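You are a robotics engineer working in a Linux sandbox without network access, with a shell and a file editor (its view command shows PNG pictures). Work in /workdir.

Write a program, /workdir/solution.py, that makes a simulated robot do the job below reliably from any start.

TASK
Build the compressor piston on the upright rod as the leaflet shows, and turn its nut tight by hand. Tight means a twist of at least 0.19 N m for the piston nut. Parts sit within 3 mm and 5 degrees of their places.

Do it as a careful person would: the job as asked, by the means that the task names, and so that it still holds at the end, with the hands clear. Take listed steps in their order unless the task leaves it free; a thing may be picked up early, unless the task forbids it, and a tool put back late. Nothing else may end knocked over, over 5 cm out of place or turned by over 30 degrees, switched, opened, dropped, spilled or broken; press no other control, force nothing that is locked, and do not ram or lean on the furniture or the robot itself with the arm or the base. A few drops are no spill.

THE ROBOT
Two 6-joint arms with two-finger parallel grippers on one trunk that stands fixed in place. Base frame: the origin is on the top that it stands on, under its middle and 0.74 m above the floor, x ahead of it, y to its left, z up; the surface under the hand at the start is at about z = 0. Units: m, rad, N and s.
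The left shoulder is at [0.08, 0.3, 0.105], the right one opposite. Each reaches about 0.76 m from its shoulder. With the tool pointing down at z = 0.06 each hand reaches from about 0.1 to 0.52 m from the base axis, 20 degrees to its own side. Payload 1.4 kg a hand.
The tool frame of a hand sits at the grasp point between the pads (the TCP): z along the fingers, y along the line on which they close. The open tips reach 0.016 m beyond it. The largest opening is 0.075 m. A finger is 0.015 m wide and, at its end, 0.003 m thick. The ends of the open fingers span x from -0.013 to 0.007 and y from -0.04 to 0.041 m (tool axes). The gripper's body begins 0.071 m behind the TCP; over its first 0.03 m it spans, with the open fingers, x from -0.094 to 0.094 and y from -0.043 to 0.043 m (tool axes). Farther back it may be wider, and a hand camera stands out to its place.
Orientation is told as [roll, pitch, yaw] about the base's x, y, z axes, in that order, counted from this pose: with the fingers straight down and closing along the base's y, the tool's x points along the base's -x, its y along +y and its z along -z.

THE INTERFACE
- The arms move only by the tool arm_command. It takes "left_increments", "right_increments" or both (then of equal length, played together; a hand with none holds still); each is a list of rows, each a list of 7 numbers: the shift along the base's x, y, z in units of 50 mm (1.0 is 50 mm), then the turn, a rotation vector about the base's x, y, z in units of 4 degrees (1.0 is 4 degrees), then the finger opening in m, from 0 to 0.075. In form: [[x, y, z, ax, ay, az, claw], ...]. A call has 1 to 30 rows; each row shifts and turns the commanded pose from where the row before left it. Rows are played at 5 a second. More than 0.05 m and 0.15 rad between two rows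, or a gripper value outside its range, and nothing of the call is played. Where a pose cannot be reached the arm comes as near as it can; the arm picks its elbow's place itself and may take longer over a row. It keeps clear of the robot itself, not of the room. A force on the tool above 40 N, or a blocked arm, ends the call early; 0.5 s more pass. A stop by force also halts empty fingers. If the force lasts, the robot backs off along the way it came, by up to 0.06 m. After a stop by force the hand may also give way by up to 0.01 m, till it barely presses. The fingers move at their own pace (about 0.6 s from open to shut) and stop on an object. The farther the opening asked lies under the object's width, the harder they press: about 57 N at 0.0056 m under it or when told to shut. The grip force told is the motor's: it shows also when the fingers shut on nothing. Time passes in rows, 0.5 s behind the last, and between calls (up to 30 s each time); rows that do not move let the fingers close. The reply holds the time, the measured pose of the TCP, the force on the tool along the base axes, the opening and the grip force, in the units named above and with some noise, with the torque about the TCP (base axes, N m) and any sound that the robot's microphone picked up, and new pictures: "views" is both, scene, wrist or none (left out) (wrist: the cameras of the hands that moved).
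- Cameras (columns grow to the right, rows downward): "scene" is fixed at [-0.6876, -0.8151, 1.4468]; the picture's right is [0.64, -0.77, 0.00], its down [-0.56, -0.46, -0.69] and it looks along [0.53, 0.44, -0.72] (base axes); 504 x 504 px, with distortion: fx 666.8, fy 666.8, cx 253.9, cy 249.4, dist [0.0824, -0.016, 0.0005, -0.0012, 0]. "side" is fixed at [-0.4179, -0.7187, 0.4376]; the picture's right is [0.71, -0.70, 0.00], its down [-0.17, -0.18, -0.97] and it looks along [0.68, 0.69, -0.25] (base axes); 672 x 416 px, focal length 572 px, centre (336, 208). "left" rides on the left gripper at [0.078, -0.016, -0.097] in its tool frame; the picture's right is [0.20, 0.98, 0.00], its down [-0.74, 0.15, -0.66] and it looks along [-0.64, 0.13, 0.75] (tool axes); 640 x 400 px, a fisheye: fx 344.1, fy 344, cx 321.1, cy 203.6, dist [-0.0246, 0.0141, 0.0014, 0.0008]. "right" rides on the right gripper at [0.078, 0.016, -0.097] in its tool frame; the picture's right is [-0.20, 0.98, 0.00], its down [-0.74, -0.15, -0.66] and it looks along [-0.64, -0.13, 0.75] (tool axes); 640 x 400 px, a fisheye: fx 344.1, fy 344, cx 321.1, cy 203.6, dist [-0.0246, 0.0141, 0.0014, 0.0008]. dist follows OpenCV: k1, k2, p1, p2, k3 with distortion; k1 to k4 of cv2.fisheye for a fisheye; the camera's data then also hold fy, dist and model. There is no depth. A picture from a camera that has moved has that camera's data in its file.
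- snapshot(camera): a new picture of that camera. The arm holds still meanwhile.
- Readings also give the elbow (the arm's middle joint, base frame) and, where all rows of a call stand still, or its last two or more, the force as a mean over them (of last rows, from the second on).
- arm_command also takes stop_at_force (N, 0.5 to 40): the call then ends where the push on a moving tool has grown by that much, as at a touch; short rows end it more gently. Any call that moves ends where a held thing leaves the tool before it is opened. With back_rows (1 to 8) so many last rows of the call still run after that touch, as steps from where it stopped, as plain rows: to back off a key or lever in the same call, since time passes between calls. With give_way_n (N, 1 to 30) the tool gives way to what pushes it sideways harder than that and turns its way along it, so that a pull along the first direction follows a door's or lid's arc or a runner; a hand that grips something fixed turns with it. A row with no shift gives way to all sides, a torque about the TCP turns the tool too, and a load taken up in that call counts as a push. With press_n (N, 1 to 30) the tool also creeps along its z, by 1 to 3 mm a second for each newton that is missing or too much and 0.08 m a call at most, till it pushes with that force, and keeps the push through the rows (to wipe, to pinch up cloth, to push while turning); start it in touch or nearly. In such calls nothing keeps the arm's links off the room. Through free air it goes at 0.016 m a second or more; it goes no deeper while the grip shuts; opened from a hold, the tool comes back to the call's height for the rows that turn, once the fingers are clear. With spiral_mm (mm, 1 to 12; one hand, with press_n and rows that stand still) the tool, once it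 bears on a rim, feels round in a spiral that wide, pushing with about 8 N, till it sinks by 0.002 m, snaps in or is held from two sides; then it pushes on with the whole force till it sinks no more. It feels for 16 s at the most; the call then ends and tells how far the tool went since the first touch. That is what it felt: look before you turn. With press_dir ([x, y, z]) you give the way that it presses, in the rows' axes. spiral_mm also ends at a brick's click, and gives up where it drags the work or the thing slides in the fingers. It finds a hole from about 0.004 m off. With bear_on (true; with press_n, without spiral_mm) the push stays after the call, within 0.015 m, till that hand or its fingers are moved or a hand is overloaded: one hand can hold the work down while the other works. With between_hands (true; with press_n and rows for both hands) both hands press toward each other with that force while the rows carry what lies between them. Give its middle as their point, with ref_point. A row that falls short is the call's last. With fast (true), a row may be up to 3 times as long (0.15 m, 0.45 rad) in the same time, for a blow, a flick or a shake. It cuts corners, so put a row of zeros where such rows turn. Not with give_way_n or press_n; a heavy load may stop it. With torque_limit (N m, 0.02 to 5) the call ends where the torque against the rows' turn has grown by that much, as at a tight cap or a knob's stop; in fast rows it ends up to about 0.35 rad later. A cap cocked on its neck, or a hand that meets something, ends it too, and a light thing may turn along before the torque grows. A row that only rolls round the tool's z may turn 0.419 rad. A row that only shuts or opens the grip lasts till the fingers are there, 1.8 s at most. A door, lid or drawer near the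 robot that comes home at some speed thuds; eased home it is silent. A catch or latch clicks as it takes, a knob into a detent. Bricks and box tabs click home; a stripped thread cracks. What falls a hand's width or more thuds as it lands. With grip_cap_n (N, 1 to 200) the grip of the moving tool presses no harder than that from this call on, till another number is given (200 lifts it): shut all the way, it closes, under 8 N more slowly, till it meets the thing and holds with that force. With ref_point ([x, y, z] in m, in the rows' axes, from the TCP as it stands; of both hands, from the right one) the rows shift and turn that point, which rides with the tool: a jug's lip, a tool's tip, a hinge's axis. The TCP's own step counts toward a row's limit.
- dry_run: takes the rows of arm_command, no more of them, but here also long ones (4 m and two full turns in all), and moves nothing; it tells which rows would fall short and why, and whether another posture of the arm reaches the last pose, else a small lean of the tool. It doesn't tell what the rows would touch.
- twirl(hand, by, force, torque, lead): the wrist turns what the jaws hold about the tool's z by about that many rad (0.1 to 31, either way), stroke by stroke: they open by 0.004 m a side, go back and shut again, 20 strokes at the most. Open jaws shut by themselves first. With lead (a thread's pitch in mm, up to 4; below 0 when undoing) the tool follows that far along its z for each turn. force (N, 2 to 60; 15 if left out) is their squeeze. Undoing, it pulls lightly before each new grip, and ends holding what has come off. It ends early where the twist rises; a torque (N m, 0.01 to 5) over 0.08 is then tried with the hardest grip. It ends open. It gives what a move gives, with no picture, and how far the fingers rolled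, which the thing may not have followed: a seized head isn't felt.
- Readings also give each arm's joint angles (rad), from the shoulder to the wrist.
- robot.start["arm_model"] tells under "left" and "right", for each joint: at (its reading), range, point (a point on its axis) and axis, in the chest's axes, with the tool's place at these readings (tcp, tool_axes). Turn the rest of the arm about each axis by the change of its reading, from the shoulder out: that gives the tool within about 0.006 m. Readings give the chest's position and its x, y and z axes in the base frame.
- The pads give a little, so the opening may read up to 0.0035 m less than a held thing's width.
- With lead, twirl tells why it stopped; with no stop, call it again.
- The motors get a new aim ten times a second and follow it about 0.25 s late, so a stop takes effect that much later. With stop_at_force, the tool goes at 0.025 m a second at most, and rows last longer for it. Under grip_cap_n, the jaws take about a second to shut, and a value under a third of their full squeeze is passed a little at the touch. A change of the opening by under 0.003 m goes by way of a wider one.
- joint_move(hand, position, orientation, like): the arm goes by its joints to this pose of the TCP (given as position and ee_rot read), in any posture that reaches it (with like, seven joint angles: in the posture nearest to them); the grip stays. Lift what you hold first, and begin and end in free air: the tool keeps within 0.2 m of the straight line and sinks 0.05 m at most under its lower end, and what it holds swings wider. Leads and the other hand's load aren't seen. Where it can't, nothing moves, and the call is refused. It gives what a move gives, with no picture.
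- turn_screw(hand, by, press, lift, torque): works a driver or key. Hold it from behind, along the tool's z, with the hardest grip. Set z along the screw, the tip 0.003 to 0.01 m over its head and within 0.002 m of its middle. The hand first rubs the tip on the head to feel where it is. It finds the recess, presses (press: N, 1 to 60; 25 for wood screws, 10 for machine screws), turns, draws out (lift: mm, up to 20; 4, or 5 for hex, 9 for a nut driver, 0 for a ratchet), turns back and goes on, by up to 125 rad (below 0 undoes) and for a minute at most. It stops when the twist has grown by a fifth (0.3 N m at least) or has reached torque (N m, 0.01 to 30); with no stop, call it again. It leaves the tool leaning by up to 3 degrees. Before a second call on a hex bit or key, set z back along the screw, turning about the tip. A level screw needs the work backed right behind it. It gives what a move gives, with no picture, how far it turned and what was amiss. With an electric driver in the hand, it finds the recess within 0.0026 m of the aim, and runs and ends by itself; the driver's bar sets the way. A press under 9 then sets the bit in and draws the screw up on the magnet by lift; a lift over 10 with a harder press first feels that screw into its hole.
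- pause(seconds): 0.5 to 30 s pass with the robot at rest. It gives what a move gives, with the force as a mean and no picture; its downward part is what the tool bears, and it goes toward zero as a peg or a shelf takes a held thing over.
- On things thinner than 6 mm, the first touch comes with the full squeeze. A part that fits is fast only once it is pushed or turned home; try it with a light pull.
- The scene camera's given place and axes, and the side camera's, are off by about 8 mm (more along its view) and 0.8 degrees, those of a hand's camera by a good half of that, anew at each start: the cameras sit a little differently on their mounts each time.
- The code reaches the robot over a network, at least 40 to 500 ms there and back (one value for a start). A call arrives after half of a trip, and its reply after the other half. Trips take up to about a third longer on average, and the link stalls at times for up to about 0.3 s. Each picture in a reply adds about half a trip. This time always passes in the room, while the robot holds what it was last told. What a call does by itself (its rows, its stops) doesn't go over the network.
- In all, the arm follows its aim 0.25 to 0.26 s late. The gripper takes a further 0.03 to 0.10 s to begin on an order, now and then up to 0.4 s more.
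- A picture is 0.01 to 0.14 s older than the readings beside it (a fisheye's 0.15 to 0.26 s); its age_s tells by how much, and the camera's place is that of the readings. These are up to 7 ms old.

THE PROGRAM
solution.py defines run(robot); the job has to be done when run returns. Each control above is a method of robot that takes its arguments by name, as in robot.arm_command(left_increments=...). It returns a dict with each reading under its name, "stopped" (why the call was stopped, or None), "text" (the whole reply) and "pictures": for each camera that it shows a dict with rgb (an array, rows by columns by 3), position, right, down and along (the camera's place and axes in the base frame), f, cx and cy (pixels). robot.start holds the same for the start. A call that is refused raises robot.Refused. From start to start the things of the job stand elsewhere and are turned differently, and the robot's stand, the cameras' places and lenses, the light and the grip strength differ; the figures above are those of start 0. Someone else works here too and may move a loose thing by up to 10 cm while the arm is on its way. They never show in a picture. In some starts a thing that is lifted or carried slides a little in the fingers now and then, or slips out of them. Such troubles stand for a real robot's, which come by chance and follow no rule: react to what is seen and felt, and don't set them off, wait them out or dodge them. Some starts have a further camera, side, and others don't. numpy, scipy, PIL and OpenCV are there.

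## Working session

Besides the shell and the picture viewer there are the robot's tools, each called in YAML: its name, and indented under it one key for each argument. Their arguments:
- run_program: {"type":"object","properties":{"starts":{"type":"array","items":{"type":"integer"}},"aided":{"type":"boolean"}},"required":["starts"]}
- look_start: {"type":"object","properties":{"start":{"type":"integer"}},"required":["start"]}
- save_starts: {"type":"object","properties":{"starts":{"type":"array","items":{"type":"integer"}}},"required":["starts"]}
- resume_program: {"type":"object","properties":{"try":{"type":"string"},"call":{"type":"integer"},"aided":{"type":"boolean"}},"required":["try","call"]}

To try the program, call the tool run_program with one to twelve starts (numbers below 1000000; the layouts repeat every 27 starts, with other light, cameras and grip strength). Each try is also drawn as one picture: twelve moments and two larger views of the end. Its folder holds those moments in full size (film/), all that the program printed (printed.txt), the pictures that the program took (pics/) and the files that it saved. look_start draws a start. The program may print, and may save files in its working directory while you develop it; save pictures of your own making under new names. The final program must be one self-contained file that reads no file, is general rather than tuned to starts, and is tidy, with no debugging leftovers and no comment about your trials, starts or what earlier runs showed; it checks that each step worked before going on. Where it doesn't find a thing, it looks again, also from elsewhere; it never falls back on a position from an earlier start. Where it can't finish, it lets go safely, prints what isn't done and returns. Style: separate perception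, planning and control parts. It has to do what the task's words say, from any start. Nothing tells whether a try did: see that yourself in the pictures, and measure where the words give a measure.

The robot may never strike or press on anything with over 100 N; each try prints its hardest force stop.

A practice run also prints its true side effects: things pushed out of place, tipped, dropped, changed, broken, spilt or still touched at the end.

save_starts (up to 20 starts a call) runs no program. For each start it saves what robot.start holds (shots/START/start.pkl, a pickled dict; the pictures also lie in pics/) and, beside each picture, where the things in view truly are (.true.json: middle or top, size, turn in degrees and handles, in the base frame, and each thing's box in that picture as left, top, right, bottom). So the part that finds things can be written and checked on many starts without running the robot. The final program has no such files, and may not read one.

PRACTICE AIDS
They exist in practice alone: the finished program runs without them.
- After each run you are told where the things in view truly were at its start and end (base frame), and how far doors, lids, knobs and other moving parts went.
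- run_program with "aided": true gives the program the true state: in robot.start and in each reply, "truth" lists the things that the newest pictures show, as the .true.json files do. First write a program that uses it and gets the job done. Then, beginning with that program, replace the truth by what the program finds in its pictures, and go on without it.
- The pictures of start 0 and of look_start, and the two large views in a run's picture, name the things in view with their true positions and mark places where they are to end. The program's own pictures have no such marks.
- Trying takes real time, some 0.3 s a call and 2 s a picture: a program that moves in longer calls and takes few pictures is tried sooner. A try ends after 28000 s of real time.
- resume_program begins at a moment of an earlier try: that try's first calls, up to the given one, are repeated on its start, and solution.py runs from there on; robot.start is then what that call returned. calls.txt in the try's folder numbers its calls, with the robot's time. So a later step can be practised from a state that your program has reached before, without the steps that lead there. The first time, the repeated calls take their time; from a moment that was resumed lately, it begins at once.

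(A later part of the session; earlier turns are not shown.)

```bash
cd /workdir && cat src/d_estimation.py
```

```text
# =============================================================================================
# Estimation
# =============================================================================================

@dataclass(eq=False)
class Thing:
    """A part or the fixture (kind None). Free lists the ways in which its pose is unknown."""
    kind: Kind
    pose: np.ndarray
    free: tuple = (0, 1, 2, 3, 4)

    @classmethod
    def on_table(cls, kind, T):
        return cls(kind, pose(T[:3, 3] * [1, 1, 0], rotation(spin_of(T) * UP)), (0, 1, 5))

    @property
    def place(self):
        return self.pose[:3, 3]


@dataclass(eq=False)
class Sighting:
    """A fit of a thing, kept in the frame of the camera that saw it."""
    station: Station
    thing: Thing
    seen_as: np.ndarray
    rows: np.ndarray
    rest: np.ndarray

    @classmethod
    def of(cls, view, thing, fit):
        rows, rest = fit.rows @ np.kron(np.eye(2), view.camera[:3, :3]), fit.rest
        if thing.kind is NUT:
            spin = fit.rows[:, 3:] @ fit.pose[:3, 2]
            apart = np.eye(6) - np.outer(spin, spin) / (spin @ spin + 1e-9)
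            rows, rest = apart @ rows, apart @ rest
        return cls(view.station, thing, inverse(view.camera) @ fit.pose, rows, rest)

    def misfit(self):
        """The weighed error of the present estimate, and how it changes with a step of the thing."""
        camera, is_round = self.station.camera, self.thing.kind is not None
        seen, expected = camera @ self.seen_as, self.thing.pose
        turn = np.cross(seen[:3, 2], expected[:3, 2]) if is_round else wrapped(difference(expected, seen)[3:], np.pi)
        rows = self.rows @ np.kron(np.eye(2), camera[:3, :3].T)
        return rows @ np.r_[expected[:3, 3] - seen[:3, 3], turn] - self.rest, rows * [1, 1, 1, 1, 1, not is_round]


class ArmEstimate:
    """What is known of one arm's errors: its stand, its camera's mount, and true minus read joint angles.

    The joint errors are a smooth random function of the posture, pinned down at each station,
    plus some play, which is taken to last while the arm stays near its latest station.
    """
    SPREAD = np.array([0.0007] * 3 + [0.002] * 3 + [0.007] * 3 + [0.015, 0.015, 0.002])
    OFFSET, BEND, BEND_RANGE, LOCAL, LOCAL_RANGE, PLAY = 0.03, 0.005, 1.2, 0.0012, 0.25, 0.0015

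    def __init__(self, chain, mount):
        self.chain, self.fitted_mount = chain, mount
        self.rigid = np.zeros(12)
        self.stations, self.errors, self.weights = [], np.zeros((0, 6)), np.zeros((0, 6))

    @property
    def mount(self):
        return nudged(self.fitted_mount, self.rigid[:6])

    @property
    def stand(self):
        return nudged(pose(self.chain.base), self.rigid[6:]) @ pose(-self.chain.base)

    @property
    def postures(self):
        return np.reshape([station.joints for station in self.stations], (-1, 6))

    def likeness(self, q):
        squares = ((q[..., None, :] - self.postures) ** 2).sum(-1)
        return (self.OFFSET ** 2 + self.BEND ** 2 * np.exp(-0.5 * squares / self.BEND_RANGE ** 2)
                + self.LOCAL ** 2 * np.exp(-0.5 * squares / self.LOCAL_RANGE ** 2))

    def precision(self):
        return np.linalg.inv(self.likeness(self.postures) + self.PLAY ** 2 * np.eye(len(self.stations)))

    def error(self, q):
        lasting = np.exp(-0.5 * ((q[..., None, :] - self.postures[-1:]) ** 2).sum(-1) / self.LOCAL_RANGE ** 2)
        return self.likeness(q) @ self.weights + self.PLAY ** 2 * lasting @ self.weights[-1:]

    def linkage(self, true_joints):
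        """The true pose of the tool, with the joints' points and axes."""
        tool, points, axes = self.chain.forward(true_joints)
        return self.stand @ tool, apply(self.stand, points), axes @ self.stand[:3, :3].T

    def true_tool(self, q):
        return self.linkage(q + self.error(q))[0]

    def solve(self, tool, q=None):
        """The joint readings that put the tool truly at a pose, and their room within the limits."""
        true_joints, room = self.chain.solve(inverse(self.stand) @ tool, q)
        q = true_joints - self.error(true_joints - self.error(true_joints))
        return q, np.where(room > -1.0, self.chain.room(q), -1.0)

    def locate(self, view):
        view.station.camera = self.true_tool(view.station.joints) @ self.mount
        return view.develop(self.mount)

    def add(self, station):
        self.errors = np.vstack([self.errors, self.error(station.joints)])
        self.stations.append(station)
        self.weights = self.precision() @ self.errors

    def place_cameras(self):
        """Sets the camera's pose at every station, and gives the linkage at each."""
        self.weights = self.precision() @ self.errors
        linkages = dict(zip(self.stations, zip(*self.linkage(self.postures + self.errors))))
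        for station, (tool, _, _) in linkages.items():
            station.camera = tool @ self.mount
        return linkages


def lever(axes, arm):
    """How a step given in these axes moves a pose that lies an arm's length from its centre."""
    effect = np.kron(np.eye(2), axes)
    effect[:3, 3:] = np.cross(axes.T, arm).T
    return effect


def adjust(arms, sightings, rounds):
    """Robust least squares: moves the things and the arms' errors till they agree with all sightings."""
    things = list(dict.fromkeys(sighting.thing for sighting in sightings))
    sizes = [(thing, len(thing.free)) for thing in things]
    for arm in arms.values():
        sizes += [(arm, 12)] + [(station, 6) for station in arm.stations]
    ends = np.cumsum([size for _, size in sizes])
    slots = {key: np.arange(end - size, end) for (key, size), end in zip(sizes, ends)}
    for remaining in range(rounds, 0, -1):
        H, g = np.eye(ends[-1]), np.zeros(ends[-1])
        linkage = {}
        for arm in arms.values():
            linkage.update(arm.place_cameras())
            own = slots[arm][-1] + 1 + np.arange(arm.errors.size)
            H[np.ix_(own, own)] += np.kron(arm.precision(), np.eye(6))
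            g[own] -= arm.weights.ravel()
            H[slots[arm], slots[arm]] += arm.SPREAD ** -2
            g[slots[arm]] -= arm.rigid / arm.SPREAD ** 2
        for sighting in sightings:
            station, place = sighting.station, sighting.thing.place
            (tool, points, axes), arm = linkage[station], arms[station.side]
            error, rows = sighting.misfit()
            moves = [lever(tool[:3, :3], place - station.camera[:3, 3]), lever(np.eye(3), place - arm.chain.base),
                     Chain.jacobian(points, axes, place)]
            J = np.hstack([rows[:, sighting.thing.free], -rows @ np.hstack(moves)])
            used = np.r_[slots[sighting.thing], slots[arm], slots[station]]
            weight = 1.0 / (1.0 + error @ error / (30.0 * 6 ** (remaining - 1)))
            H[np.ix_(used, used)] += weight * J.T @ J
            g[used] -= weight * J.T @ error
        step = np.linalg.solve(H, g)
        for thing in things:
            thing.pose = nudged(thing.pose, np.eye(6)[:, thing.free] @ step[slots[thing]])
        for arm in arms.values():
            arm.rigid += step[slots[arm]]
            arm.errors += np.reshape([step[slots[station]] for station in arm.stations], (-1, 6))
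    for arm in arms.values():
        arm.place_cameras()


class World:
    """All that is known: the arms, the fixture with its stack, the loose parts and the free table."""
    LEAFLET_FROM = 0.49

    def __init__(self, arms):
        self.arms, self.sightings = arms, []
        self.fixture, self.parts, self.stack = None, [], []
        self.bare = np.zeros(TABLE_GRID.shape[:2], bool)

    @property
    def stack_top(self):
        return max([COLLAR_TOP] + [lift + kind.height for kind, lift in self.stack])

    def seat_of(self, kind):
        """The height at which the next part comes to rest: a ring goes on the last carrier's flange."""
        if kind.form == "ring":
            last, lift = self.stack[-1]
            return lift + last.solids[0].high
        return self.stack_top

    def mouth_of(self, kind):
        """The height at which the next part first has to find its way."""
        return self.stack_top if kind.form == "ring" else ROD_TOP

    def built(self):
        return FIXTURE + [solid for kind, lift in self.stack for solid in lifted(kind.solids, lift)]

    def loose(self, kind):
        return [part for part in self.parts if part.kind is kind]

    def missing(self):
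        needed = LEAFLET_ORDER[len(self.stack):]
        return [kind for kind in KINDS if len(self.loose(kind)) < needed.count(kind)]

    def leaflet_distance(self):
        """For each cell of the table, how far it is from the wide unseen area where the leaflet stands."""
        unseen = (~self.bare & (TABLE_GRID[..., 0] > self.LEAFLET_FROM)).astype(np.uint8)
        wide = cv2.morphologyEx(unseen, cv2.MORPH_OPEN, cv2.getStructuringElement(cv2.MORPH_ELLIPSE, (25, 25)))
        return cv2.distanceTransform(1 - wide, cv2.DIST_L2, 5) * CELL

    def least_seen(self, spot):
        """Ranks a spot by how much of the table around it has been seen."""
        near = np.linalg.norm(TABLE_GRID - spot, axis=-1) < 0.06
        return self.bare[near].mean() + 3.0 * max(0.0, np.linalg.norm(spot - [0.28, 0.0, 0.0]) - 0.3)

    def shows(self, view, spot):
        """Whether a view would have shown a part at or near this spot."""
        points = spot + rectangle(0.04, 0.04)
        sight = view.camera[:3, 3] - spot
        shown = sample(view.clear, view.project(points), 0.0) > 0.99
        for solids, place in self.blockers(view):
            shown &= ~hidden_by(solids, apply(inverse(place), points), inverse(place)[:3] @ view.camera[:, 3])
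        return shown.all() and np.linalg.norm(sight) < min(0.4, 2.2 * sight[2])

    def blockers(self, view, thing=None):
        """The known shapes that may stand between a camera and a thing."""
        shapes = [(self.built(), self.fixture.pose)] if self.fixture and thing is not self.fixture else []
        if thing is not None:
            sight = thing.place - view.camera[:3, 3]
            shapes += [(part.kind.solids, part.pose) for part in self.parts
                       if (part.place - thing.place) @ sight < 0 and np.linalg.norm(part.place - thing.place) < 0.15]
        return shapes

    def fit_fixture(self, view, blockers=()):
        middle = self.fixture.place + min(view.camera[2, 3], 0.15) * UP
        fit = fit_nearby(view, self.built(), self.fixture.pose, [0.003] * 3 + [0.008] * 3,
                         pixels_across(view, middle, 0.0025), self.blockers(view, self.fixture) + list(blockers), 0.7)
        return fit if fit and fit.support > 0.55 else None

    def fit_part(self, view, part, blockers=()):
        offset = inverse(view.camera)[:3] @ np.r_[part.place, 1.0]
        if np.linalg.norm(offset) > 0.45 or offset[2] < 0.4 * np.linalg.norm(offset):
            return None
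        blockers = self.blockers(view, part) + list(blockers)
        fit = fit_nearby(view, part.kind.solids, part.pose, [0.004] * 3 + [0.015, 0.015, 0.1],
                         pixels_across(view, part.place, 0.003), blockers, 0.8)
        if not fit or fit.support < 0.65 or fit.seen < 0.6:
            return None
        outline = silhouette(view, part.kind, fit.pose, blockers)
        return fit if outline.inside > 0.65 and outline.contrast > 0.3 and colour_gap(part.kind, outline.tint) < 5.0 else None

    def sight(self, view, thing, fit):
        self.sightings.append(Sighting.of(view, thing, fit))
        if thing.kind is NUT:
            thing.pose = nudged(thing.pose, np.r_[0, 0, 0, (spin_of(fit.pose) - spin_of(thing.pose)) * UP])

    def sight_known(self, view, blockers=()):
        """Fits each known thing where the view should show it. Gives the things that were found."""
        fits = {part: self.fit_part(view, part, blockers) for part in self.parts}
        if self.fixture:
            fits[self.fixture] = self.fit_fixture(view, blockers)
        fits = {thing: fit for thing, fit in fits.items() if fit}
        for thing, fit in fits.items():
            self.sight(view, thing, fit)
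        return list(fits)

    def note_bare_table(self, view):
        foreign, valid = from_above(view, view.foreign, 0.0)
        self.bare |= cv2.erode(((foreign < 0.3) & (valid > 0)).astype(np.uint8), np.ones((3, 3))) > 0

    def discover(self, views):
        """Finds the fixture and the parts in the first views, calibrating the arms on the way."""
        finds = []
        for view in views:
            arm = self.arms[view.station.side]
            arm.add(arm.locate(view).station)
            fit = find_fixture(view)
            if fit:
                self.fixture = self.fixture or Thing.on_table(None, fit.pose)
                self.sightings.append(Sighting.of(view, self.fixture, fit))
            finds += [(Sighting.of(view, Thing.on_table(find.kind, find.fit.pose), find.fit), find.score) for find in find_parts(view)]
        self.sightings += [sighting for sighting, _ in finds]
        adjust(self.arms, self.sightings, 5)
        votes = {}
        for sighting, score in sorted(finds, key=lambda find: np.linalg.norm(find[0].seen_as[:3, 3])):
            thing = sighting.thing
            sighting.thing = next((part for part in votes if part.kind is thing.kind
                                   and np.linalg.norm(part.place - thing.place) < 0.035), thing)
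            votes[sighting.thing] = votes.get(sighting.thing, 0.0) + score - 2.7
        adjust(self.arms, self.sightings, 4)
        self.parts, self.sightings = spaced(sorted(votes, key=lambda part: -votes[part]), lambda part: part.place), []
        found = [self.sight_known(view) for view in views]
        self.parts = [part for part in self.parts if any(part in things for things in found)]
        adjust(self.arms, self.sightings, 3)
        for view, things in zip(views, found):
            self.sight_new(view, things)
            self.note_bare_table(view)
        adjust(self.arms, self.sightings, 2)

    def sight_new(self, view, found, blockers=()):
        """Adds the parts that a view shows besides the found ones. A clear find ousts what was thought to lie there."""
        fresh = []
        for find in find_parts(view, self.blockers(view) + list(blockers), [thing.place for thing in found]):
            part = Thing.on_table(find.kind, find.fit.pose)
            doubt = 0.025 * np.linalg.norm(part.place - view.camera[:3, 3])
            rivals = [other for other in self.parts if np.linalg.norm(other.place - part.place) < 0.03]
            if rivals and rivals[0].kind is part.kind and np.linalg.norm(rivals[0].place - part.place) < doubt:
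                part = rivals[0]
            elif rivals and find.score < 3.3:
                continue
            self.parts = [other for other in self.parts if other not in rivals] + [part]
            self.sight(view, part, find.fit)
            fresh.append(part)
        return fresh

    def orient(self, view, blockers=()):
        """Refines an arm's errors by the known things in a located view. Gives the things that were found."""
        self.arms[view.station.side].add(view.station)
        found = self.sight_known(view, blockers)
        adjust(self.arms, self.sightings, 2)
        return found

    def take_in(self, view, blockers=()):
        """Learns all from a located view: known things, new or moved parts, and parts that are gone."""
        fit = None if self.fixture else find_fixture(view)
        self.fixture = Thing.on_table(None, fit.pose) if fit else self.fixture
        found = self.orient(view, blockers)
        fresh = self.sight_new(view, found, blockers)
        if fresh:
            adjust(self.arms, self.sightings, 2)
        self.parts = [part for part in self.parts if part in found + fresh
                      or silhouette(view, part.kind, part.pose, self.blockers(view, part) + list(blockers)).inside > 0.2]
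        self.note_bare_table(view)
        return found + fresh

    def triangulate(self, views, kind, expected):
        """The pose of a part on or over the rod, from views taken at one moment; None if none shows it."""
        part = Thing(kind, expected)
        sightings = []
        for view in views:
            before = view.camera
            fit = fit_aloft(view, kind, part.pose, self.blockers(view))
            if fit:
                sightings.append(Sighting.of(view, part, fit))
            self.orient(view, [(kind.solids, fit.pose if fit else part.pose)])
            if fit and len(sightings) == 1:
                part.pose = view.camera @ inverse(before) @ fit.pose
        if not sightings:
            return None
        self.sightings += sightings
        adjust(self.arms, self.sightings, 2)
        return part.pose
```

```bash
cd /workdir && cat src/e_planning.py
```

```text
# =============================================================================================
# Planning
# =============================================================================================

# ---- Keeping clear: the arm is modelled as balls (rows of x, y, z, radius), the things as columns ----

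def finger_balls(opening):
    rows = []
    for z in np.linspace(TIP[2], -0.058, 7):
        thick = np.interp(z, [-0.05, -0.012, TIP[2]], [0.025, 0.0075, 0.003])
        far = np.interp(z, [-0.06, -0.042, TIP[2]], [-0.075, -0.049, FAR_TIP[0]])
        rows += [(x, sign * (opening / 2 + y), z, 0.0) for sign in (1, -1)
                 for x, y in ((TIP[0], 0.0), (TIP[0], thick), (far / 2, thick), (far, thick / 2))]
    return np.array(rows)


def palm_balls():
    return np.array([(x, y, -0.068, 0.008) for x in np.linspace(-0.087, -0.001, 9) for y in np.linspace(-0.036, 0.036, 7)])


def body_balls(side):
    """The gripper's body, its wrist and its camera."""
    rows = [(x, y, -0.083, 0.018) for x in (-0.077, -0.044, -0.011) for y in (-0.026, 0.0, 0.026)]
    rows += [(-0.044, 0.0, z, 0.033) for z in (-0.12, -0.15, -0.18)]
    rows += [(0.078, -0.016, -0.097, 0.018), (0.05, -0.016, -0.112, 0.012), (0.022, -0.012, -0.125, 0.012)]
    return np.array(rows) * [1, SIDES[side], 1, 1]


def link_balls(points):
    """The upper arm and the forearm, from the points on the joints' axes."""
    shares = np.linspace(0.0, 1.0, 7)[:, None]
    upper, fore = (points[..., None, i, :] * (1 - shares) + points[..., None, i + 1, :] * shares for i in (1, 2))
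    centres = np.concatenate([upper, fore, points[..., 4:5, :]], -2)
    return np.concatenate([centres, np.full(centres.shape[:-1] + (1,), 0.04)], -1)


def load_balls(kind, hold):
    """A part that is held at a pose in the tool frame."""
    rim = np.vstack([circle(kind.radius, height, 10)[0] for height in (0.0, kind.height)] + [np.zeros(3)])
    return np.c_[apply(hold, rim), np.zeros(len(rim))]


def placed(T, balls):
    centres = apply(T, balls[:, :3])
    return np.concatenate([centres, np.broadcast_to(balls[:, 3:], centres.shape[:-1] + (1,))], -1)


def gap_between(balls, others):
    apart = np.linalg.norm(balls[..., :, None, :3] - others[..., None, :, :3], axis=-1)
    return (apart - balls[..., :, None, 3] - others[..., None, :, 3]).min((-1, -2))


def gap_to_column(balls, across, top):
    """The least gap between balls and a column, given their level distance from its wall."""
    above = balls[..., 2] - top
    outside = np.hypot(np.maximum(across, 0.0), np.maximum(above, 0.0))
    return (outside + np.minimum(np.maximum(across, above), 0.0) - balls[..., 3]).min(-1)


def other_side(side):
    return next(name for name in SIDES if name != side)


class Scene:
    """The obstacles for one arm: all that is known on the table, and the other arm in its given posture."""
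    LEAFLET_HEIGHT, LEAFLET_SLOPE = 0.27, 0.1
    TRUNK = [(np.zeros(3), 0.06, 0.12), (np.array([-0.04, 0.0, 0.0]), 0.05, 0.7)]

    def __init__(self, world, side, other_joints, without=None):
        self.world, self.side, self.arm = world, side, world.arms[side]
        tool, points, _ = world.arms[other_side(side)].linkage(other_joints)
        self.other = np.vstack([link_balls(points), placed(tool, body_balls(other_side(side))),
                                placed(tool, finger_balls(OPEN)[::6] + [0, 0, 0, 0.015])])
        self.leaflet = world.leaflet_distance()
        self.columns = self.TRUNK + [(arm.chain.base, 0.06, 0.04) for arm in world.arms.values()]
        self.columns += [(part.place, part.kind.radius, part.kind.height) for part in world.parts if part is not without]
        if world.fixture:
            self.columns += [(world.fixture.place, radius, top) for radius, top in
                             ((0.026 if world.stack else 0.016, world.stack_top), (0.007, SHOULDER), (0.0055, ROD_TOP))]

    def gap_to_things(self, balls):
        gaps = [gap_to_column(balls, np.linalg.norm(balls[..., :2] - place[:2], axis=-1) - radius, top)
                for place, radius, top in self.columns]
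        if self.world.fixture:
            local = np.abs(apply(inverse(self.world.fixture.pose), balls[..., :3])[..., :2])
            for box in (PLATE, (BLOCK[0] + 0.008, BLOCK[1] + 0.008, BLOCK[2])):
                beyond = local - box[:2]
                across = np.linalg.norm(np.maximum(beyond, 0.0), axis=-1) + np.minimum(beyond.max(-1), 0.0)
                gaps.append(gap_to_column(balls, across, box[2]))
        cells = np.round((balls[..., :2] - TABLE_GRID[0, 0, :2]) / CELL).astype(int)
        across = self.leaflet[tuple(np.moveaxis(np.clip(cells, 0, np.array(self.leaflet.shape) - 1), -1, 0))]
        gaps.append(gap_to_column(balls, across + self.LEAFLET_SLOPE * balls[..., 2] * (across > 0), self.LEAFLET_HEIGHT))
        return np.min(gaps, 0)

    def clearance(self, q, opening=None, load=None):
        """The least gap around the arm in each posture. With no opening, the fingers are left out."""
        tool, points, _ = self.arm.linkage(q + self.arm.error(q))
        links, body, palm = link_balls(points), placed(tool, body_balls(self.side)), placed(tool, palm_balls())
        extras = [balls for balls in (opening and finger_balls(opening), load) if balls is not None]
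        hand = np.concatenate([body, palm] + [placed(tool, balls) for balls in extras], -2)
        coarse = np.concatenate([body] + [placed(tool, balls[::3]) for balls in extras], -2)
        shoulder = np.array([[*self.arm.chain.base[:2], z, 0.06] for z in (0.02, 0.07)])
        return np.min([(body[..., 2] - body[..., 3]).min(-1) + 0.003, self.gap_to_things(hand),
                       self.gap_to_things(links[..., 3:, :]) - 0.01, gap_between(links, self.other) - 0.02,
                       gap_between(coarse, self.other) - 0.02, gap_between(coarse, shoulder) - 0.005,
                       gap_between(coarse, links[..., :5, :]) - 0.015], 0)

    def rate(self, poses, opening=None, load=None):
        """Postures for rows of poses, and a score for each row: 0 at best, minus infinity where it can't be done."""
        q, room = self.arm.solve(poses)
        room, gap = room.min(-1), np.full(len(q), -1.0)
        reached = room > 0.05
        if reached.any():
            gap[reached] = self.clearance(q[reached], opening, load).min(-1)
        score = 100 * np.minimum(gap - 0.013, 0.0) + 4 * np.minimum(room - 0.22, 0.0)
        return q, np.where(gap > 0.002, score, -np.inf)


# ---- Poses ----

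LEANS = np.array([-0.3, -0.15, 0.0, 0.15, 0.3, 0.38, 0.46, 0.54, 0.62, 0.7, 0.78, 0.84])
HOVER, STANDOFF, RAISE = 0.022, 0.04, 0.04
SURVEY = [(0.3, 0.30, 0.17, 0.2, 0.0), (0.4, 0.19, 0.16, 0.0, 0.1), (-0.15, 0.17, 0.14, -0.05, 0.0), (-0.7, 0.17, 0.16, 0.05, 0.0),
          (-1.1, 0.17, 0.15, 0.0, -0.5), (-0.75, 0.22, 0.24, 0.4, 0.0), (-0.2, 0.30, 0.22, 0.35, 0.0), (0.2, 0.36, 0.08, 0.6, 0.0)]
PARKED = (0.35, 0.28, 0.22, 0.4, 0.0)


def polar_pose(arm, side, outward, radius, height, lean, twist):
    """A tool pose told from an arm's own base, with angles counted away from the robot's middle."""
    sign = SIDES[side]
    return pose(arm.chain.base + radius * heading(sign * outward) + height * UP, attitude(sign * (outward + twist), lean))


def parked_posture(world, side):
    return world.arms[side].solve(polar_pose(world.arms[side], side, *PARKED))[0]


def grip_pose(kind, place, yaw, lean):
    """The tool poses at which the fingertips straddle an upright part."""
    axes = attitude(yaw, lean)
    share = np.interp(lean, [-0.3, 0.3], [0.15, 0.85])[..., None]
    contact = np.einsum("...ij,...j->...i", axes, share * TIP + (1 - share) * FAR_TIP)
    lowest = np.minimum(axes[..., 2, :] @ TIP, axes[..., 2, :] @ FAR_TIP)
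    return pose(place - contact * [1, 1, 0] + np.multiply.outer(kind.grip_height - lowest, UP), axes)


def backed_off(tool, height=STANDOFF):
    return shifted(tool, height * (UP - 0.5 * heading(yaw_of(tool))))


def carrying(hold, place, yaw):
    """The tool poses that put a held part upright at a place, with the fingers pointing toward yaw."""
    axes = rotation(np.multiply.outer(yaw - yaw_of(hold[:3, :3].T), UP)) @ hold[:3, :3].T
    return pose(place - axes @ hold[:3, 3], axes)


def usual_hold(kind, lean):
    return inverse(grip_pose(kind, np.zeros(3), 0.0, lean))


def opening_for(kind):
    return min(OPEN, kind.grip_width + 0.019)


# ---- Choices ----

@dataclass
class Grip:
    side: str
    part: Thing
    yaw: float
    lean: float
    score: float

    @property
    def pose(self):
        return grip_pose(self.part.kind, self.part.place, self.yaw, self.lean)


def working_scene(world, side, without=None):
    return Scene(world, side, parked_posture(world, other_side(side)), without)


def plan_mounting(scene, kind, hold):
    """The best yaw at which to lower a held part onto the rod, and its score."""
    world = scene.world
    turns = np.linspace(-0.75, 0.75, 7)
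    yaws = scene.arm.chain.bearing(world.fixture.place) + turns
    heights = np.linspace(world.seat_of(kind), ROD_TOP + HOVER, 3)
    _, score = scene.rate(np.stack([carrying(hold, world.fixture.place + z * UP, yaws) for z in heights], 1))
    score = score - 0.5 * np.abs(turns)
    return yaws[score.argmax()], score.max()


def plan_strokes(scene, hold):
    """The widest range of yaw, as (first, last), through which a held nut can be turned clockwise."""
    world = scene.world
    yaws = scene.arm.chain.bearing(world.fixture.place) + np.radians(np.arange(90, -91, -5))
    heights = (world.stack_top, ROD_TOP + 0.012)
    _, score = scene.rate(np.stack([carrying(hold, world.fixture.place + z * UP, yaws) for z in heights], 1))
    runs = np.split(yaws, np.flatnonzero(np.diff(score > -1.0)) + 1)[int(score[0] <= -1.0)::2]
    widest = max(runs, key=len, default=[0.0])
    return widest[0], widest[-1]


def rate_hold(scene, kind, hold):
    """How well a part that is held like this can be brought home."""
    score = plan_mounting(scene, kind, hold)[1]
    if kind is NUT:
        span = np.subtract(*plan_strokes(scene, hold))
        return score + min(span - 2.4, 0.0) if span > 1.1 else -np.inf
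    return score


def rate_grips(scene, part, leans):
    """All ways to take a part with the given leans."""
    bearing = scene.arm.chain.bearing(part.place)
    turns = np.linspace(-1.6, 1.6, 17)
    if part.kind is NUT:
        turns = wrapped(spin_of(part.pose) - bearing, np.pi / 3) + np.arange(-2, 3) * np.pi / 3
    turn, lean = (x.ravel() for x in np.meshgrid(turns, leans))
    tool = grip_pose(part.kind, part.place, bearing + turn, lean)
    _, scores = scene.rate(np.stack([tool, backed_off(tool), shifted(tool, RAISE * UP)], 1), opening_for(part.kind))
    return [Grip(scene.side, part, bearing + t, l, score - 0.25 * t ** 2) for t, l, score in zip(turn, lean, scores) if score > -np.inf]


def plan_grips(world, kind, to_mount=True):
    """The ways to take a part of a kind, best first: so that it can go on the rod, or else in any way."""
    grips = []
    for side in SIDES:
        worth = {lean: -0.5 * abs(lean - 0.3) for lean in LEANS}
        if to_mount:
            scene = working_scene(world, side)
            worth = {lean: rate_hold(scene, kind, usual_hold(kind, lean)) - 0.8 * lean for lean in LEANS[LEANS > 0.2]}
        leans = [lean for lean in worth if worth[lean] > -np.inf]
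        for part in world.loose(kind) if leans else []:
            grips += [replace(grip, score=grip.score + worth[grip.lean])
                      for grip in rate_grips(working_scene(world, side, part), part, leans)]
    return sorted(grips, key=lambda grip: -grip.score)


def plan_set_down(scene, kind, hold):
    """The tool pose that sets a held part down at a free spot from where it is easy to take again."""
    chain, sign = scene.arm.chain, SIDES[scene.side]
    outward, radius = (x.ravel() for x in np.meshgrid(np.linspace(-1.1, 0.2, 14), np.linspace(0.24, 0.42, 7)))
    spots = chain.base + radius[:, None] * heading(sign * outward)
    approach = spots[:, None] - np.multiply.outer([0.0, 0.06, 0.12], heading(sign * outward)).swapaxes(0, 1)
    free = scene.gap_to_things(np.concatenate([approach, np.zeros(approach.shape[:-1] + (1,))], -1) + [0, 0, 0.001, 0])
    cells = np.round((spots[:, :2] - TABLE_GRID[0, 0, :2]) / CELL).astype(int)
    on_table = cv2.erode(scene.world.bare.astype(np.uint8), np.ones((25, 25)))[tuple(cells.T)] > 0
    tool = carrying(hold, spots, sign * outward)
    _, score = scene.rate(np.stack([tool, backed_off(tool), shifted(tool, RAISE * UP)], 1), opening_for(kind), load_balls(kind, hold))
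    score = score + 20 * np.minimum(free, 0.06) - 3 * np.abs(radius - 0.35) - 2.0 * ~on_table
    return tool[score.argmax()] if score.max() > -np.inf else None


def plan_look(world, spot):
    """The arm and posture whose camera has the best view of a spot, or None."""
    best = (-np.inf, None, None)
    turn, lean, distance = (x.ravel() for x in np.meshgrid(np.linspace(-1.5, 1.5, 7), [-0.7, -0.45, -0.2, 0.05, 0.3], [0.2, 0.27, 0.36]))
    for side, arm in world.arms.items():
        axes = attitude(arm.chain.bearing(spot) + turn, lean)
        sight = axes @ arm.mount[:3, :3] @ np.array([0.0, -0.3, 0.95])
        tool = pose(spot - distance[:, None] * sight - axes @ arm.mount[:3, 3], axes)
        scene = working_scene(world, side)
        q, score = scene.rate(tool[:, None], OPEN)
        lines = spot + 0.01 * UP - (distance[:, None] * np.linspace(0.1, 0.8, 15))[..., None] * sight[:, None]
        hidden = scene.gap_to_things(np.concatenate([lines, np.zeros(lines.shape[:-1] + (1,))], -1)) < 0.0
        score = score - 0.3 * np.abs(turn) - 3 * distance - sight[:, 2] - 2.0 * hidden
        score[tool[:, 2, 3] < 0.08] = -np.inf
        best = max(best, (score.max(), side, q[score.argmax(), 0]), key=lambda entry: entry[0])
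    return best[1:] if best[0] > -np.inf else None


def plan_watch(world, side, busy_postures):
    """The posture from which an arm's camera sees the rod from the side while the other arm works there."""
    arm, rod = world.arms[side], world.fixture.place
    turn, lean, distance = (x.ravel() for x in np.meshgrid(np.linspace(-0.9, 0.9, 13), [0.3, 0.45, 0.6], [0.23, 0.26, 0.3, 0.34]))
    yaw = arm.chain.bearing(rod) + turn
    axes = attitude(yaw, lean)
    tool = pose(rod + 0.115 * UP - distance[:, None] * (axes @ arm.mount[:3, 2]) - axes @ arm.mount[:3, 3], axes)
    rated = [Scene(world, side, busy).rate(tool[:, None], OPEN) for busy in busy_postures]
    across = np.abs(np.cos(yaw - yaw_of(world.arms[other_side(side)].true_tool(busy_postures[0]))))
    score = np.min([score for _, score in rated], 0) - 1.5 * across ** 2 - 0.2 * np.abs(turn) - 6 * distance - np.abs(lean - 0.5)
    return rated[0][0][score.argmax(), 0] if score.max() > -np.inf else None


# ---- Paths ----

def between(a, b, spacing):
    return np.linspace(a, b, 2 + int(np.abs(b - a).max() / spacing))


def plan_route(scene, start, goal, opening, load=None):
    """Postures that lead from start to goal along straight lines in joint space, or None."""
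    chain = scene.arm.chain
    ends = scene.clearance(np.stack([start, goal]), opening, load)

    def is_clear(a, b):
        path = between(a, b, 0.025)
        far = np.linalg.norm(path[:, None] - np.stack([start, goal]), axis=-1)
        needed = np.minimum(0.014, (ends - 0.002 + 0.03 * far).min(1))
        height = scene.arm.true_tool(path)[:, 2, 3]
        return np.all(scene.clearance(path, opening, load) >= needed) and height.min() > min(0.05, height[0], height[-1]) - 0.005

    if is_clear(start, goal):
        return [goal]
    shapes = [(0.3, 0.12, 0.4), (0.2, 0.14, 0.1), (0.4, 0.13, 0.6), (0.22, 0.22, 0.3), (0.32, 0.26, 0.55), (0.42, 0.26, 0.7), (0.3, 0.32, 0.9)]
    raised = chain.solve(np.stack([polar_pose(scene.arm, scene.side, 0.0, *shape, 0.0) for shape in shapes]))[0]
    vias = [np.r_[turn, q[1:]] for q in raised for turn in (start[0], (start[0] + goal[0]) / 2, goal[0])]
    for end in (start, goal):
        tool = chain.forward(end)[0]
        q, room = chain.solve(np.stack([shifted(tool, 0.06 * UP), shifted(tool, 0.13 * UP), backed_off(tool, 0.08),
                                        shifted(tool, -0.07 * heading(yaw_of(tool)))]), end)
        vias += list(q[room > 0.03])
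    nodes = np.array([start, goal] + vias)
    nodes = nodes[np.r_[True, True, scene.clearance(nodes[2:], opening, load) > 0.01]]
    lengths = np.linalg.norm((nodes[:, None] - nodes) * [1.0, 1.0, 1.0, 0.6, 0.4, 0.3], axis=-1) + 0.1
    lengths[0, 1], passed = 0.0, set()
    while True:
        before = dijkstra(lengths, indices=0, return_predecessors=True)[1]
        if before[1] < 0:
            return None
        route = [1]
        while route[0] != 0:
            route.insert(0, before[route[0]])
        for a, b in zip(route, route[1:]):
            if (a, b) not in passed and not is_clear(nodes[a], nodes[b]):
                lengths[a, b] = 0.0
                break
            passed.add((a, b))
        else:
            return list(nodes[route[1:]])
```

```bash
cd /workdir && cat src/f_control.py; cat dev/log_tail.py; cat dev/build.py
```

```text
# =============================================================================================
# Control
# =============================================================================================

class Trouble(Exception):
    """A step did not go as planned."""


class Link:
    """The connection to the robot, and its latest reply."""
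    ROWS_A_CALL = 30

    def __init__(self, robot):
        self.robot, self.reply = robot, robot.start

    def play(self, rows, views="none", **options):
        """Plays each side's rows. Tells why they ended early, or None."""
        count = len(next(iter(rows.values())))
        for first in range(0, count, self.ROWS_A_CALL):
            last = first + self.ROWS_A_CALL
            increments = {f"{side}_increments": own[first:last] for side, own in rows.items()}
            try:
                self.reply = self.robot.arm_command(**increments, views=views if last >= count else "none", **options)
            except self.robot.Refused as refusal:
                return str(refusal)
            why = self.reply["stopped"] or next((line for line in self.reply["text"].splitlines() if "out of reach" in line), None)
            if why:
                return why
        return None


class Hand:
    """One arm as the motors see it: its readings, the pose it was last told (its aim), and plain moves."""
    STRIDE, SWING = 0.04, 0.13

    def __init__(self, link, side):
        start = link.reply
        self.link, self.side = link, side
        self.chain = Chain(start["arm_model"][side], pose(start["chest position"], np.transpose(start["chest axes"])))
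        self.lens = Lens(start["pictures"][side])
        picture = start["pictures"][side]
        axes = Rotation.from_matrix(np.transpose([picture["right"], picture["down"], picture["along"]])).as_matrix()
        self.told_mount = inverse(self.read) @ pose(picture["position"], axes)
        self.aim, self.opening = self.read, OPEN

    def reading(self, name):
        return self.link.reply[f"{self.side}_{name}"]

    @property
    def read(self):
        return pose(self.reading("position"), Rotation.from_euler("xyz", self.reading("ee_rot")).as_matrix() @ FINGERS_DOWN)

    @property
    def joints(self):
        return self.chain.solve(self.read, np.array(self.reading("joint angles"))[self.chain.used])[0]

    def view(self):
        return View(Station(self.side, self.joints), self.lens, self.link.reply["pictures"][self.side]["rgb"], self.reading("width"))

    def rows_needed(self, step, pace=1.0):
        return max(1, int(np.ceil(max(np.linalg.norm(step[:3]) / self.STRIDE, np.linalg.norm(step[3:]) / self.SWING) / pace)))

    def rows_to(self, goal, count):
        step = difference(goal, self.aim) / count
        self.aim = goal
        return [np.r_[step[:3] / 0.05, np.degrees(step[3:]) / 4, self.opening].tolist()] * count

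    def play(self, goals, pace=1.0, rest=0, **options):
        """Moves the aim through poses, then rests for some rows. Tells why that ended early, or None."""
        rows = []
        for goal in goals:
            rows += self.rows_to(goal, self.rows_needed(difference(goal, self.aim), pace))
        why = self.link.play({self.side: rows + self.rows_to(self.aim, 1) * rest}, **options)
        if why:
            self.aim = self.read
        return why

    def move(self, goals, **options):
        why = self.play(goals, **options)
        if why:
            raise Trouble(f"the {self.side} arm's move ended early: {why}")

    def shift(self, step, **options):
        self.move([nudged(self.aim, step)], **options)

    def follow(self, postures):
        path = [self.joints]
        for q in postures:
            tools = self.chain.forward(np.linspace(path[-1], q, 21))[0]
            count = self.rows_needed(20 * np.abs(difference(tools[1:], tools[:-1])).max(0))
            path += list(np.linspace(path[-1], q, count + 1)[1:])
        self.move(self.chain.forward(np.array(path[1:]))[0])

    def set_fingers(self, opening):
        self.opening = opening
        self.move([], rest=1)

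    def take_picture(self):
        self.move([], rest=1, views="wrist")
        return self.view()


@dataclass
class Held:
    """A part in the fingers, with its pose in the frame of that hand's camera."""
    hand: Hand
    kind: Kind
    seen_as: np.ndarray


class Worker:
    """Moves that draw on what is known: looking, travelling, and steering the hands to true poses."""

    def __init__(self, robot):
        self.link = Link(robot)
        self.hands = {side: Hand(self.link, side) for side in SIDES}
        self.world, self.held = None, None

    def arm(self, hand):
        return self.world.arms[hand.side]

    def tool(self, hand):
        return self.arm(hand).true_tool(hand.joints)

    @property
    def hold(self):
        return self.arm(self.held.hand).mount @ self.held.seen_as

    @property
    def held_pose(self):
        return self.tool(self.held.hand) @ self.hold

    def scene(self, hand, without=None):
        return Scene(self.world, hand.side, self.hands[other_side(hand.side)].joints, without)

    # ---- Looking ----

    def survey(self):
        """Sweeps both cameras over the table, finds the things and calibrates the arms."""
        views = {side: [hand.view()] for side, hand in self.hands.items()}
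        for shape in SURVEY:
            goals = {hand: polar_pose(hand, side, *shape) for side, hand in self.hands.items()}
            count = max(hand.rows_needed(difference(goal, hand.aim)) for hand, goal in goals.items())
            rows = {hand.side: hand.rows_to(goal, count) + hand.rows_to(goal, 1) for hand, goal in goals.items()}
            if self.link.play(rows, views="wrist"):
                for hand in self.hands.values():
                    hand.aim = hand.read
                continue
            for side, hand in self.hands.items():
                views[side].append(hand.view())
        self.world = World({side: ArmEstimate(hand.chain, fit_mount(views[side], hand.told_mount)) for side, hand in self.hands.items()})
        self.world.discover(views["left"] + views["right"])

    def look(self, hand):
        """Takes a picture and learns from it, also how the held part sits. Gives the view and the things found."""
        view, blockers = self.arm(hand).locate(hand.take_picture()), []
        if self.held and self.held.hand is hand:
            fit = fit_aloft(view, self.held.kind, view.camera @ self.held.seen_as, self.world.blockers(view))
            if fit:
                self.held.seen_as = inverse(view.camera) @ fit.pose
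            blockers = [(self.held.kind.solids, view.camera @ self.held.seen_as)]
        return view, self.world.take_in(view, blockers)

    def look_from_two_sides(self, hand, kind, expected):
        """The pose of a part at the rod, seen by the working hand's camera and by the other's, or None."""
        watcher = self.hands[other_side(hand.side)]
        why = self.link.play({each.side: each.rows_to(each.aim, 1) for each in (hand, watcher)}, views="wrist")
        if why:
            raise Trouble(f"the arms did not hold still: {why}")
        own, side = (self.arm(each).locate(each.view()) for each in (hand, watcher))
        fingers, tool = finger_balls(hand.reading("width"))[:, :3], self.tool(hand)
        side.cover(apply(tool, fingers[fingers[:, 1] * (inverse(tool) @ side.camera)[1, 3] > 0]))
        found = self.world.triangulate([own, side], kind, expected)
        if self.held and found is not None:
            self.held.seen_as = inverse(own.camera) @ found
        return found

    def search(self, is_found, around):
        """Looks over the table, nearest spots first, till something is found."""
        spots = np.array([(x, y, 0.0) for x in np.arange(0.0, 0.61, 0.1) for y in np.arange(-0.45, 0.46, 0.1)])
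        spots = sorted(spots, key=lambda spot: around(spot))
        while spots and not is_found():
            spot = spots.pop(0)
            plan = plan_look(self.world, spot)
            if plan is None:
                continue
            hand = self.hands[plan[0]]
            try:
                self.take_turn(hand)
                self.travel(hand, plan[1], OPEN)
                view = self.look(hand)[0]
            except Trouble as trouble:
                print(trouble)
                continue
            spots = [other for other in spots if not self.world.shows(view, other)]
        return is_found()

    # ---- Moving ----

    def check_grip(self):
        hand, kind = self.held.hand, self.held.kind
        if abs(hand.reading("width") + 0.001 - kind.grip_width) > 0.0035:
            raise Trouble(f"the fingers do not hold the {kind.name}: they are {hand.reading('width') * 1000:.0f} mm apart")

    def travel(self, hand, goal, opening=None):
        """Goes to a posture along a clear route; an empty hand takes on the given opening."""
        if self.held and self.held.hand is hand:
            route = plan_route(self.scene(hand), hand.joints, goal, self.held.kind.grip_width, load_balls(self.held.kind, self.hold))
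        else:
            hand.opening = opening
            route = plan_route(self.scene(hand), hand.joints, goal, opening)
        if route is None:
            raise Trouble(f"there is no clear way for the {hand.side} arm")
        hand.follow(route)

    def posture_for(self, hand, tool, near=None):
        q, room = self.arm(hand).solve(tool, near)
        if room < 0.0:
            raise Trouble(f"the {hand.side} arm can't reach the pose that is needed")
        return q

    def reading_for(self, hand, tool):
        return hand.chain.forward(self.posture_for(hand, tool, hand.joints))[0]

    def park(self, hand):
        parked = parked_posture(self.world, hand.side)
        if np.abs(hand.joints - parked).max() > 0.08:
            self.travel(hand, parked, OPEN)

    def take_turn(self, hand):
        self.park(self.hands[other_side(hand.side)])

    def steer(self, hand, tool, **options):
        """Shifts the aim by what still lies between the tool and a true pose. Gives the error that is left."""
        goal = self.reading_for(hand, tool)
        hand.shift(difference(goal, hand.read), pace=0.6, **options)
        return difference(hand.read, goal)

    def settle(self, hand, tool, tolerance=0.0005):
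        for _ in range(5):
            error = self.steer(hand, tool)
            if np.abs(error[:3]).max() < tolerance and np.abs(error[3:]).max() < 0.015:
                break


class Builder(Worker):
    """The job: fetches each part in the leaflet's order, puts it on the rod, and runs the nut down."""
    TRIES = 7

    def build(self):
        self.survey()
        self.search(lambda: self.world.fixture and not self.world.missing(), self.world.least_seen)
        if not self.world.fixture:
            raise Trouble("the rod was not found")
        for kind in LEAFLET_ORDER:
            self.install(kind)

    def install(self, kind):
        for _ in range(self.TRIES):
            try:
                self.fetch(kind)
                return self.screw_on() if kind is NUT else self.put_on()
            except Trouble as trouble:
                print(f"{kind.name}: {trouble}")
                raise

    # ---- Taking a part ----

    def fetch(self, kind):
        """Ends holding a part of this kind in a way that lets it go onto the rod."""
        if not self.search(lambda: self.world.loose(kind), self.world.least_seen):
            raise Trouble("it was not found")
        grips = plan_grips(self.world, kind) or plan_grips(self.world, kind, to_mount=False)
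        if not grips:
            raise Trouble("there is no way to take it")
        self.pick(grips[0])
        if rate_hold(self.scene(self.held.hand), kind, self.hold) == -np.inf:
            raise Trouble("it has to be taken in another way")

    def pick(self, grip):
        hand, part = self.hands[grip.side], grip.part
        self.take_turn(hand)
        self.travel(hand, self.posture_for(hand, backed_off(grip.pose)), opening_for(part.kind))
        self.sight_part(hand, grip)
        self.steer(hand, shifted(grip.pose, 0.012 * UP))
        self.steer(hand, shifted(grip.pose, 0.004 * UP))
        self.sight_part(hand, grip)
        self.settle(hand, grip.pose)
        hand.set_fingers(0.0)
        self.world.parts.remove(part)
        self.held = Held(hand, part.kind, inverse(self.tool(hand) @ self.arm(hand).mount) @ part.pose)
        self.check_grip()
        hand.shift(np.r_[RAISE * UP, 0, 0, 0], pace=0.4)
        self.look(hand)

    def sight_part(self, hand, grip):
        if grip.part not in self.look(hand)[1]:
            raise Trouble("it is no longer where it was")
        if grip.part.kind is NUT:
            grip.yaw += wrapped(spin_of(grip.part.pose) - grip.yaw, np.pi / 3)

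    # ---- Putting a part on the rod ----

    def over_rod(self, height, yaw, aside=np.zeros(3)):
        return carrying(self.hold, self.world.fixture.place + aside + height * UP, yaw)

    def carry_over(self, yaw):
        """Brings the held part over the rod, and the other hand's camera to its side."""
        hand, watcher = self.held.hand, self.hands[other_side(self.held.hand.side)]
        postures = [self.posture_for(hand, self.over_rod(z, yaw)) for z in (ROD_TOP + HOVER, self.world.seat_of(self.held.kind))]
        self.travel(hand, postures[0])
        watching = plan_watch(self.world, watcher.side, postures)
        if watching is not None:
            self.travel(watcher, watching, OPEN)

    def locate_held(self):
        self.check_grip()
        return self.look_from_two_sides(self.held.hand, self.held.kind, self.held_pose)

    def line_up(self, yaw):
        """Brings the held part from above to just over the place where it has to find its way."""
        hand, mouth = self.held.hand, self.world.mouth_of(self.held.kind)
        for height in (0.016, 0.009):
            self.steer(hand, self.over_rod(mouth + height, yaw))
        self.locate_held()
        for height in (0.006, 0.004, 0.003, 0.0025, 0.002, 0.002, 0.002):
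            error = self.steer(hand, self.over_rod(mouth + height, yaw))
            if height < 0.005 and np.linalg.norm(error[:2]) < 0.0005 and np.abs(error[3:]).max() < 0.01:
                break

    def slide_down(self, yaw):
        """Lowers the held part to its seat in short steps. Tells whether it got there."""
        hand, kind = self.held.hand, self.held.kind
        seat, mouth = self.world.seat_of(kind), self.world.mouth_of(kind)
        heights = [z for z in mouth - np.array([0.002, 0.008, 0.017, 0.027, 0.04, 0.055, 0.07, 0.085, 0.1]) if z > seat + 0.002]
        last = hand.read
        for height in heights + [seat - 0.0015]:
            goal = self.reading_for(hand, self.over_rod(height, yaw))
            hand.shift(difference(goal, last), pace=0.15)
            last = goal
            if self.held_pose[2, 3] > max(height + 0.005, seat + 0.003):
                return False
        return True

    def is_seated(self, T, kind):
        return T is not None and tilt_of(T) < 0.06 and np.abs(
            T[:3, 3] - self.world.fixture.place - self.world.seat_of(kind) * UP).max() < 0.002

    def put_on(self):
        hand, kind = self.held.hand, self.held.kind
        yaw = plan_mounting(self.scene(hand), kind, self.hold)[0]
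        self.carry_over(yaw)
        if kind.form == "ring":
            self.locate_held()
        for _ in range(4):
            self.line_up(yaw)
            self.slide_down(yaw)
            if self.is_seated(self.locate_held(), kind):
                break
            print(f"{kind.name}: it did not go home, so it is lifted and lined up anew")
            self.steer(hand, self.over_rod(self.world.mouth_of(kind) + 0.022, yaw))
        else:
            raise Trouble("it does not go onto the rod")
        self.let_go(OPEN)
        seat = self.world.seat_of(kind)
        if not self.is_seated(self.look_from_two_sides(hand, kind, shifted(self.world.fixture.pose, seat * UP)), kind):
            raise Trouble("it does not sit in its place")
        self.world.stack.append((kind, seat))

    def let_go(self, opening):
        hand, self.held = self.held.hand, None
        hand.set_fingers(opening)
        hand.move([backed_off(hand.aim, 0.02), backed_off(hand.aim, 0.05)], pace=0.5)

    def screw_on(self):
        pass


def run(robot):
    builder = Builder(robot)
    try:
        builder.build()
    except Trouble as trouble:
        print(f"Not done: {trouble}")
import pickle, time, traceback, builtins
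np.set_printoptions(precision=1, suppress=True, linewidth=220)
_LOG, _TXT, _B = [], [], [None]
def _say(*a): _TXT.append(' '.join(str(x) for x in a))
def print(*a): _say('!!', *a); builtins.print(str(' '.join(map(str, a)))[:110])
class _Tap:
    def __init__(s, robot): s.robot, s.start, s.Refused = robot, robot.start, robot.Refused; _LOG.append(s.slim(robot.start, {}))
    def slim(s, r, k):
        r = dict(r, args=k); r['pictures'] = {n: dict(p, rgb=cv2.imencode('.png', p['rgb'], [cv2.IMWRITE_PNG_COMPRESSION, 1])[1]) for n, p in r.get('pictures', {}).items() if n in SIDES}; return r
    def __getattr__(s, name):
        def call(**k):
            r = getattr(s.robot, name)(**k); _LOG.append(s.slim(r, k)); return r
        return call
def _state(b, hand):
    s = '#%d t%.0f %s F%s Tz%.2f w%.1f lag%s' % (len(_LOG) - 1, b.link.reply['time_s'], hand.side[0], np.round(hand.reading('force')).astype(int), hand.reading('wrist_torque')[2], hand.reading('width') * 1000, np.round(difference(hand.read, hand.aim) * 1000).astype(int))
    if b.held and b.held.hand is hand and b.world.fixture:
        T = b.held_pose
        if np.linalg.norm(T[:2, 3] - b.world.fixture.place[:2]) < 0.02: s += ' part%s tilt%s' % ((T[:3, 3] - b.world.fixture.place) * 1000, np.degrees(T[:2, 2]))
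    return s
def _wrap(cls, name, after):
    f = getattr(cls, name)
    def g(*a, **k):
        out = f(*a, **k); after(out, *a, **k); return out
    setattr(cls, name, g)
_fit_aloft = fit_aloft
def fit_aloft(view, kind, expected, blockers):
    f = _fit_aloft(view, kind, expected, blockers)
    if f: _say('   aloft %s sup %.2f seen %.2f moved' % (view.station.side[0], f.support, f.seen), (f.pose[:3, 3] - expected[:3, 3]) * 1000, np.degrees(f.pose[:2, 2] - expected[:2, 2]))
    else: _say('   aloft None', view.station.side[0])
    return f
def _keep(w, view, part=None):
    if w.fixture is not None: _B.append((len(_LOG) - 1, view.station.side, view.camera.copy(), w.fixture.pose, [(k.name, z) for k, z in w.stack], part, w.arms[view.station.side].mount, [(p.kind.name, p.pose) for p in w.parts]))
def _truth(kind, T):
    ts = [t for t in _LOG[-1].get('truth', []) if t['name'] == kind.name]
    t = min(ts, key=lambda t: np.linalg.norm(t['centre'] - T[:3, 3]), default=None)
    return t and 'TRUE %s tilt %s' % ((np.array(t['centre']) - kind.height / 2 * UP) * 1000, t['tilt'])
_take_in = World.take_in
def _ti(w, view, blockers=()):
    before, n = view.camera.copy(), list(w.parts); out = _take_in(w, view, blockers); held = _B[0].held
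    ref = before[:3, 3] + 0.125 * before[:3, 2]
    _say('   view found', len(out), 'fix' * (w.fixture in out), 'shift', (apply(view.camera @ inverse(before), [ref])[0] - ref) * 1000,
         *['NEW %s %s' % (p.kind.name, p.place[:2] * 1000) for p in w.parts if p not in n], *['GONE %s %s' % (p.kind.name, p.place[:2] * 1000) for p in n if p not in w.parts])
    _keep(w, view, held and (held.kind.name, held.seen_as.copy()))
    return out
World.take_in = _ti
def _tri(T, w, views, kind, expected):
    for v in views: _keep(w, v, (kind.name, inverse(v.camera) @ (expected if T is None else T)))
    if T is not None: _say('   #%d TRI' % (len(_LOG) - 1), (T[:3, 3] - w.fixture.place) * 1000, np.degrees(T[:2, 2]), 'moved', (T[:3, 3] - expected[:3, 3]) * 1000, 'chi', np.array([(s.misfit()[0] ** 2).sum() for s in w.sightings if s.station in [v.station for v in views] and s.thing not in w.parts]), _truth(kind, T))
_wrap(World, 'triangulate', _tri)
_wrap(Hand, 'play', lambda out, hand, *a, **k: _say(' ', _state(_B[0], hand), 'pic' * ('views' in k), out or ''))
def _before(cls, name, say):
    f = getattr(cls, name)
    def g(*a, **k):
        _say(name.upper(), say(*a, **k)); return f(*a, **k)
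    setattr(cls, name, g)
_before(Builder, 'pick', lambda b, g: '%s %s at %s lean %.2f yaw %.2f score %.1f' % (g.part.kind.name, g.side, g.part.place[:2] * 1000, g.lean, g.yaw, g.score))
for _n in ('line_up', 'slide_down', 'let_go', 'carry_over', 'survey', 'search'): _before(Builder, _n, lambda *a, **k: '')
_init = Builder.__init__
def _bi(b, robot): _B[0] = b; _init(b, robot)
Builder.__init__ = _bi
_run = run
def run(robot):
    t0, c0 = time.time(), time.process_time()
    try: _run(_Tap(robot))
    except Exception: print(traceback.format_exc()[-100:]); _say(traceback.format_exc())
    b = _B[0]
    builtins.print('built', b.world and len(b.world.stack), 'sim %.0f real %.0f cpu %.0f calls %d' % (b.link.reply['time_s'], time.time() - t0, time.process_time() - c0, len(_LOG)))
    open('dev.txt', 'w').write('\n'.join(_TXT)); pickle.dump(_LOG, open('log.pkl', 'wb')); pickle.dump(_B[1:], open('views.pkl', 'wb'))
import glob,sys
src=''.join(open(f).read() for f in sorted(glob.glob('/workdir/src/*.py')))
tail=''.join(open(f).read() for f in sys.argv[1:])
open('/workdir/solution.py','w').write(src.rstrip('\n')+'\n'+('\n\n'+tail if tail else ''))
```

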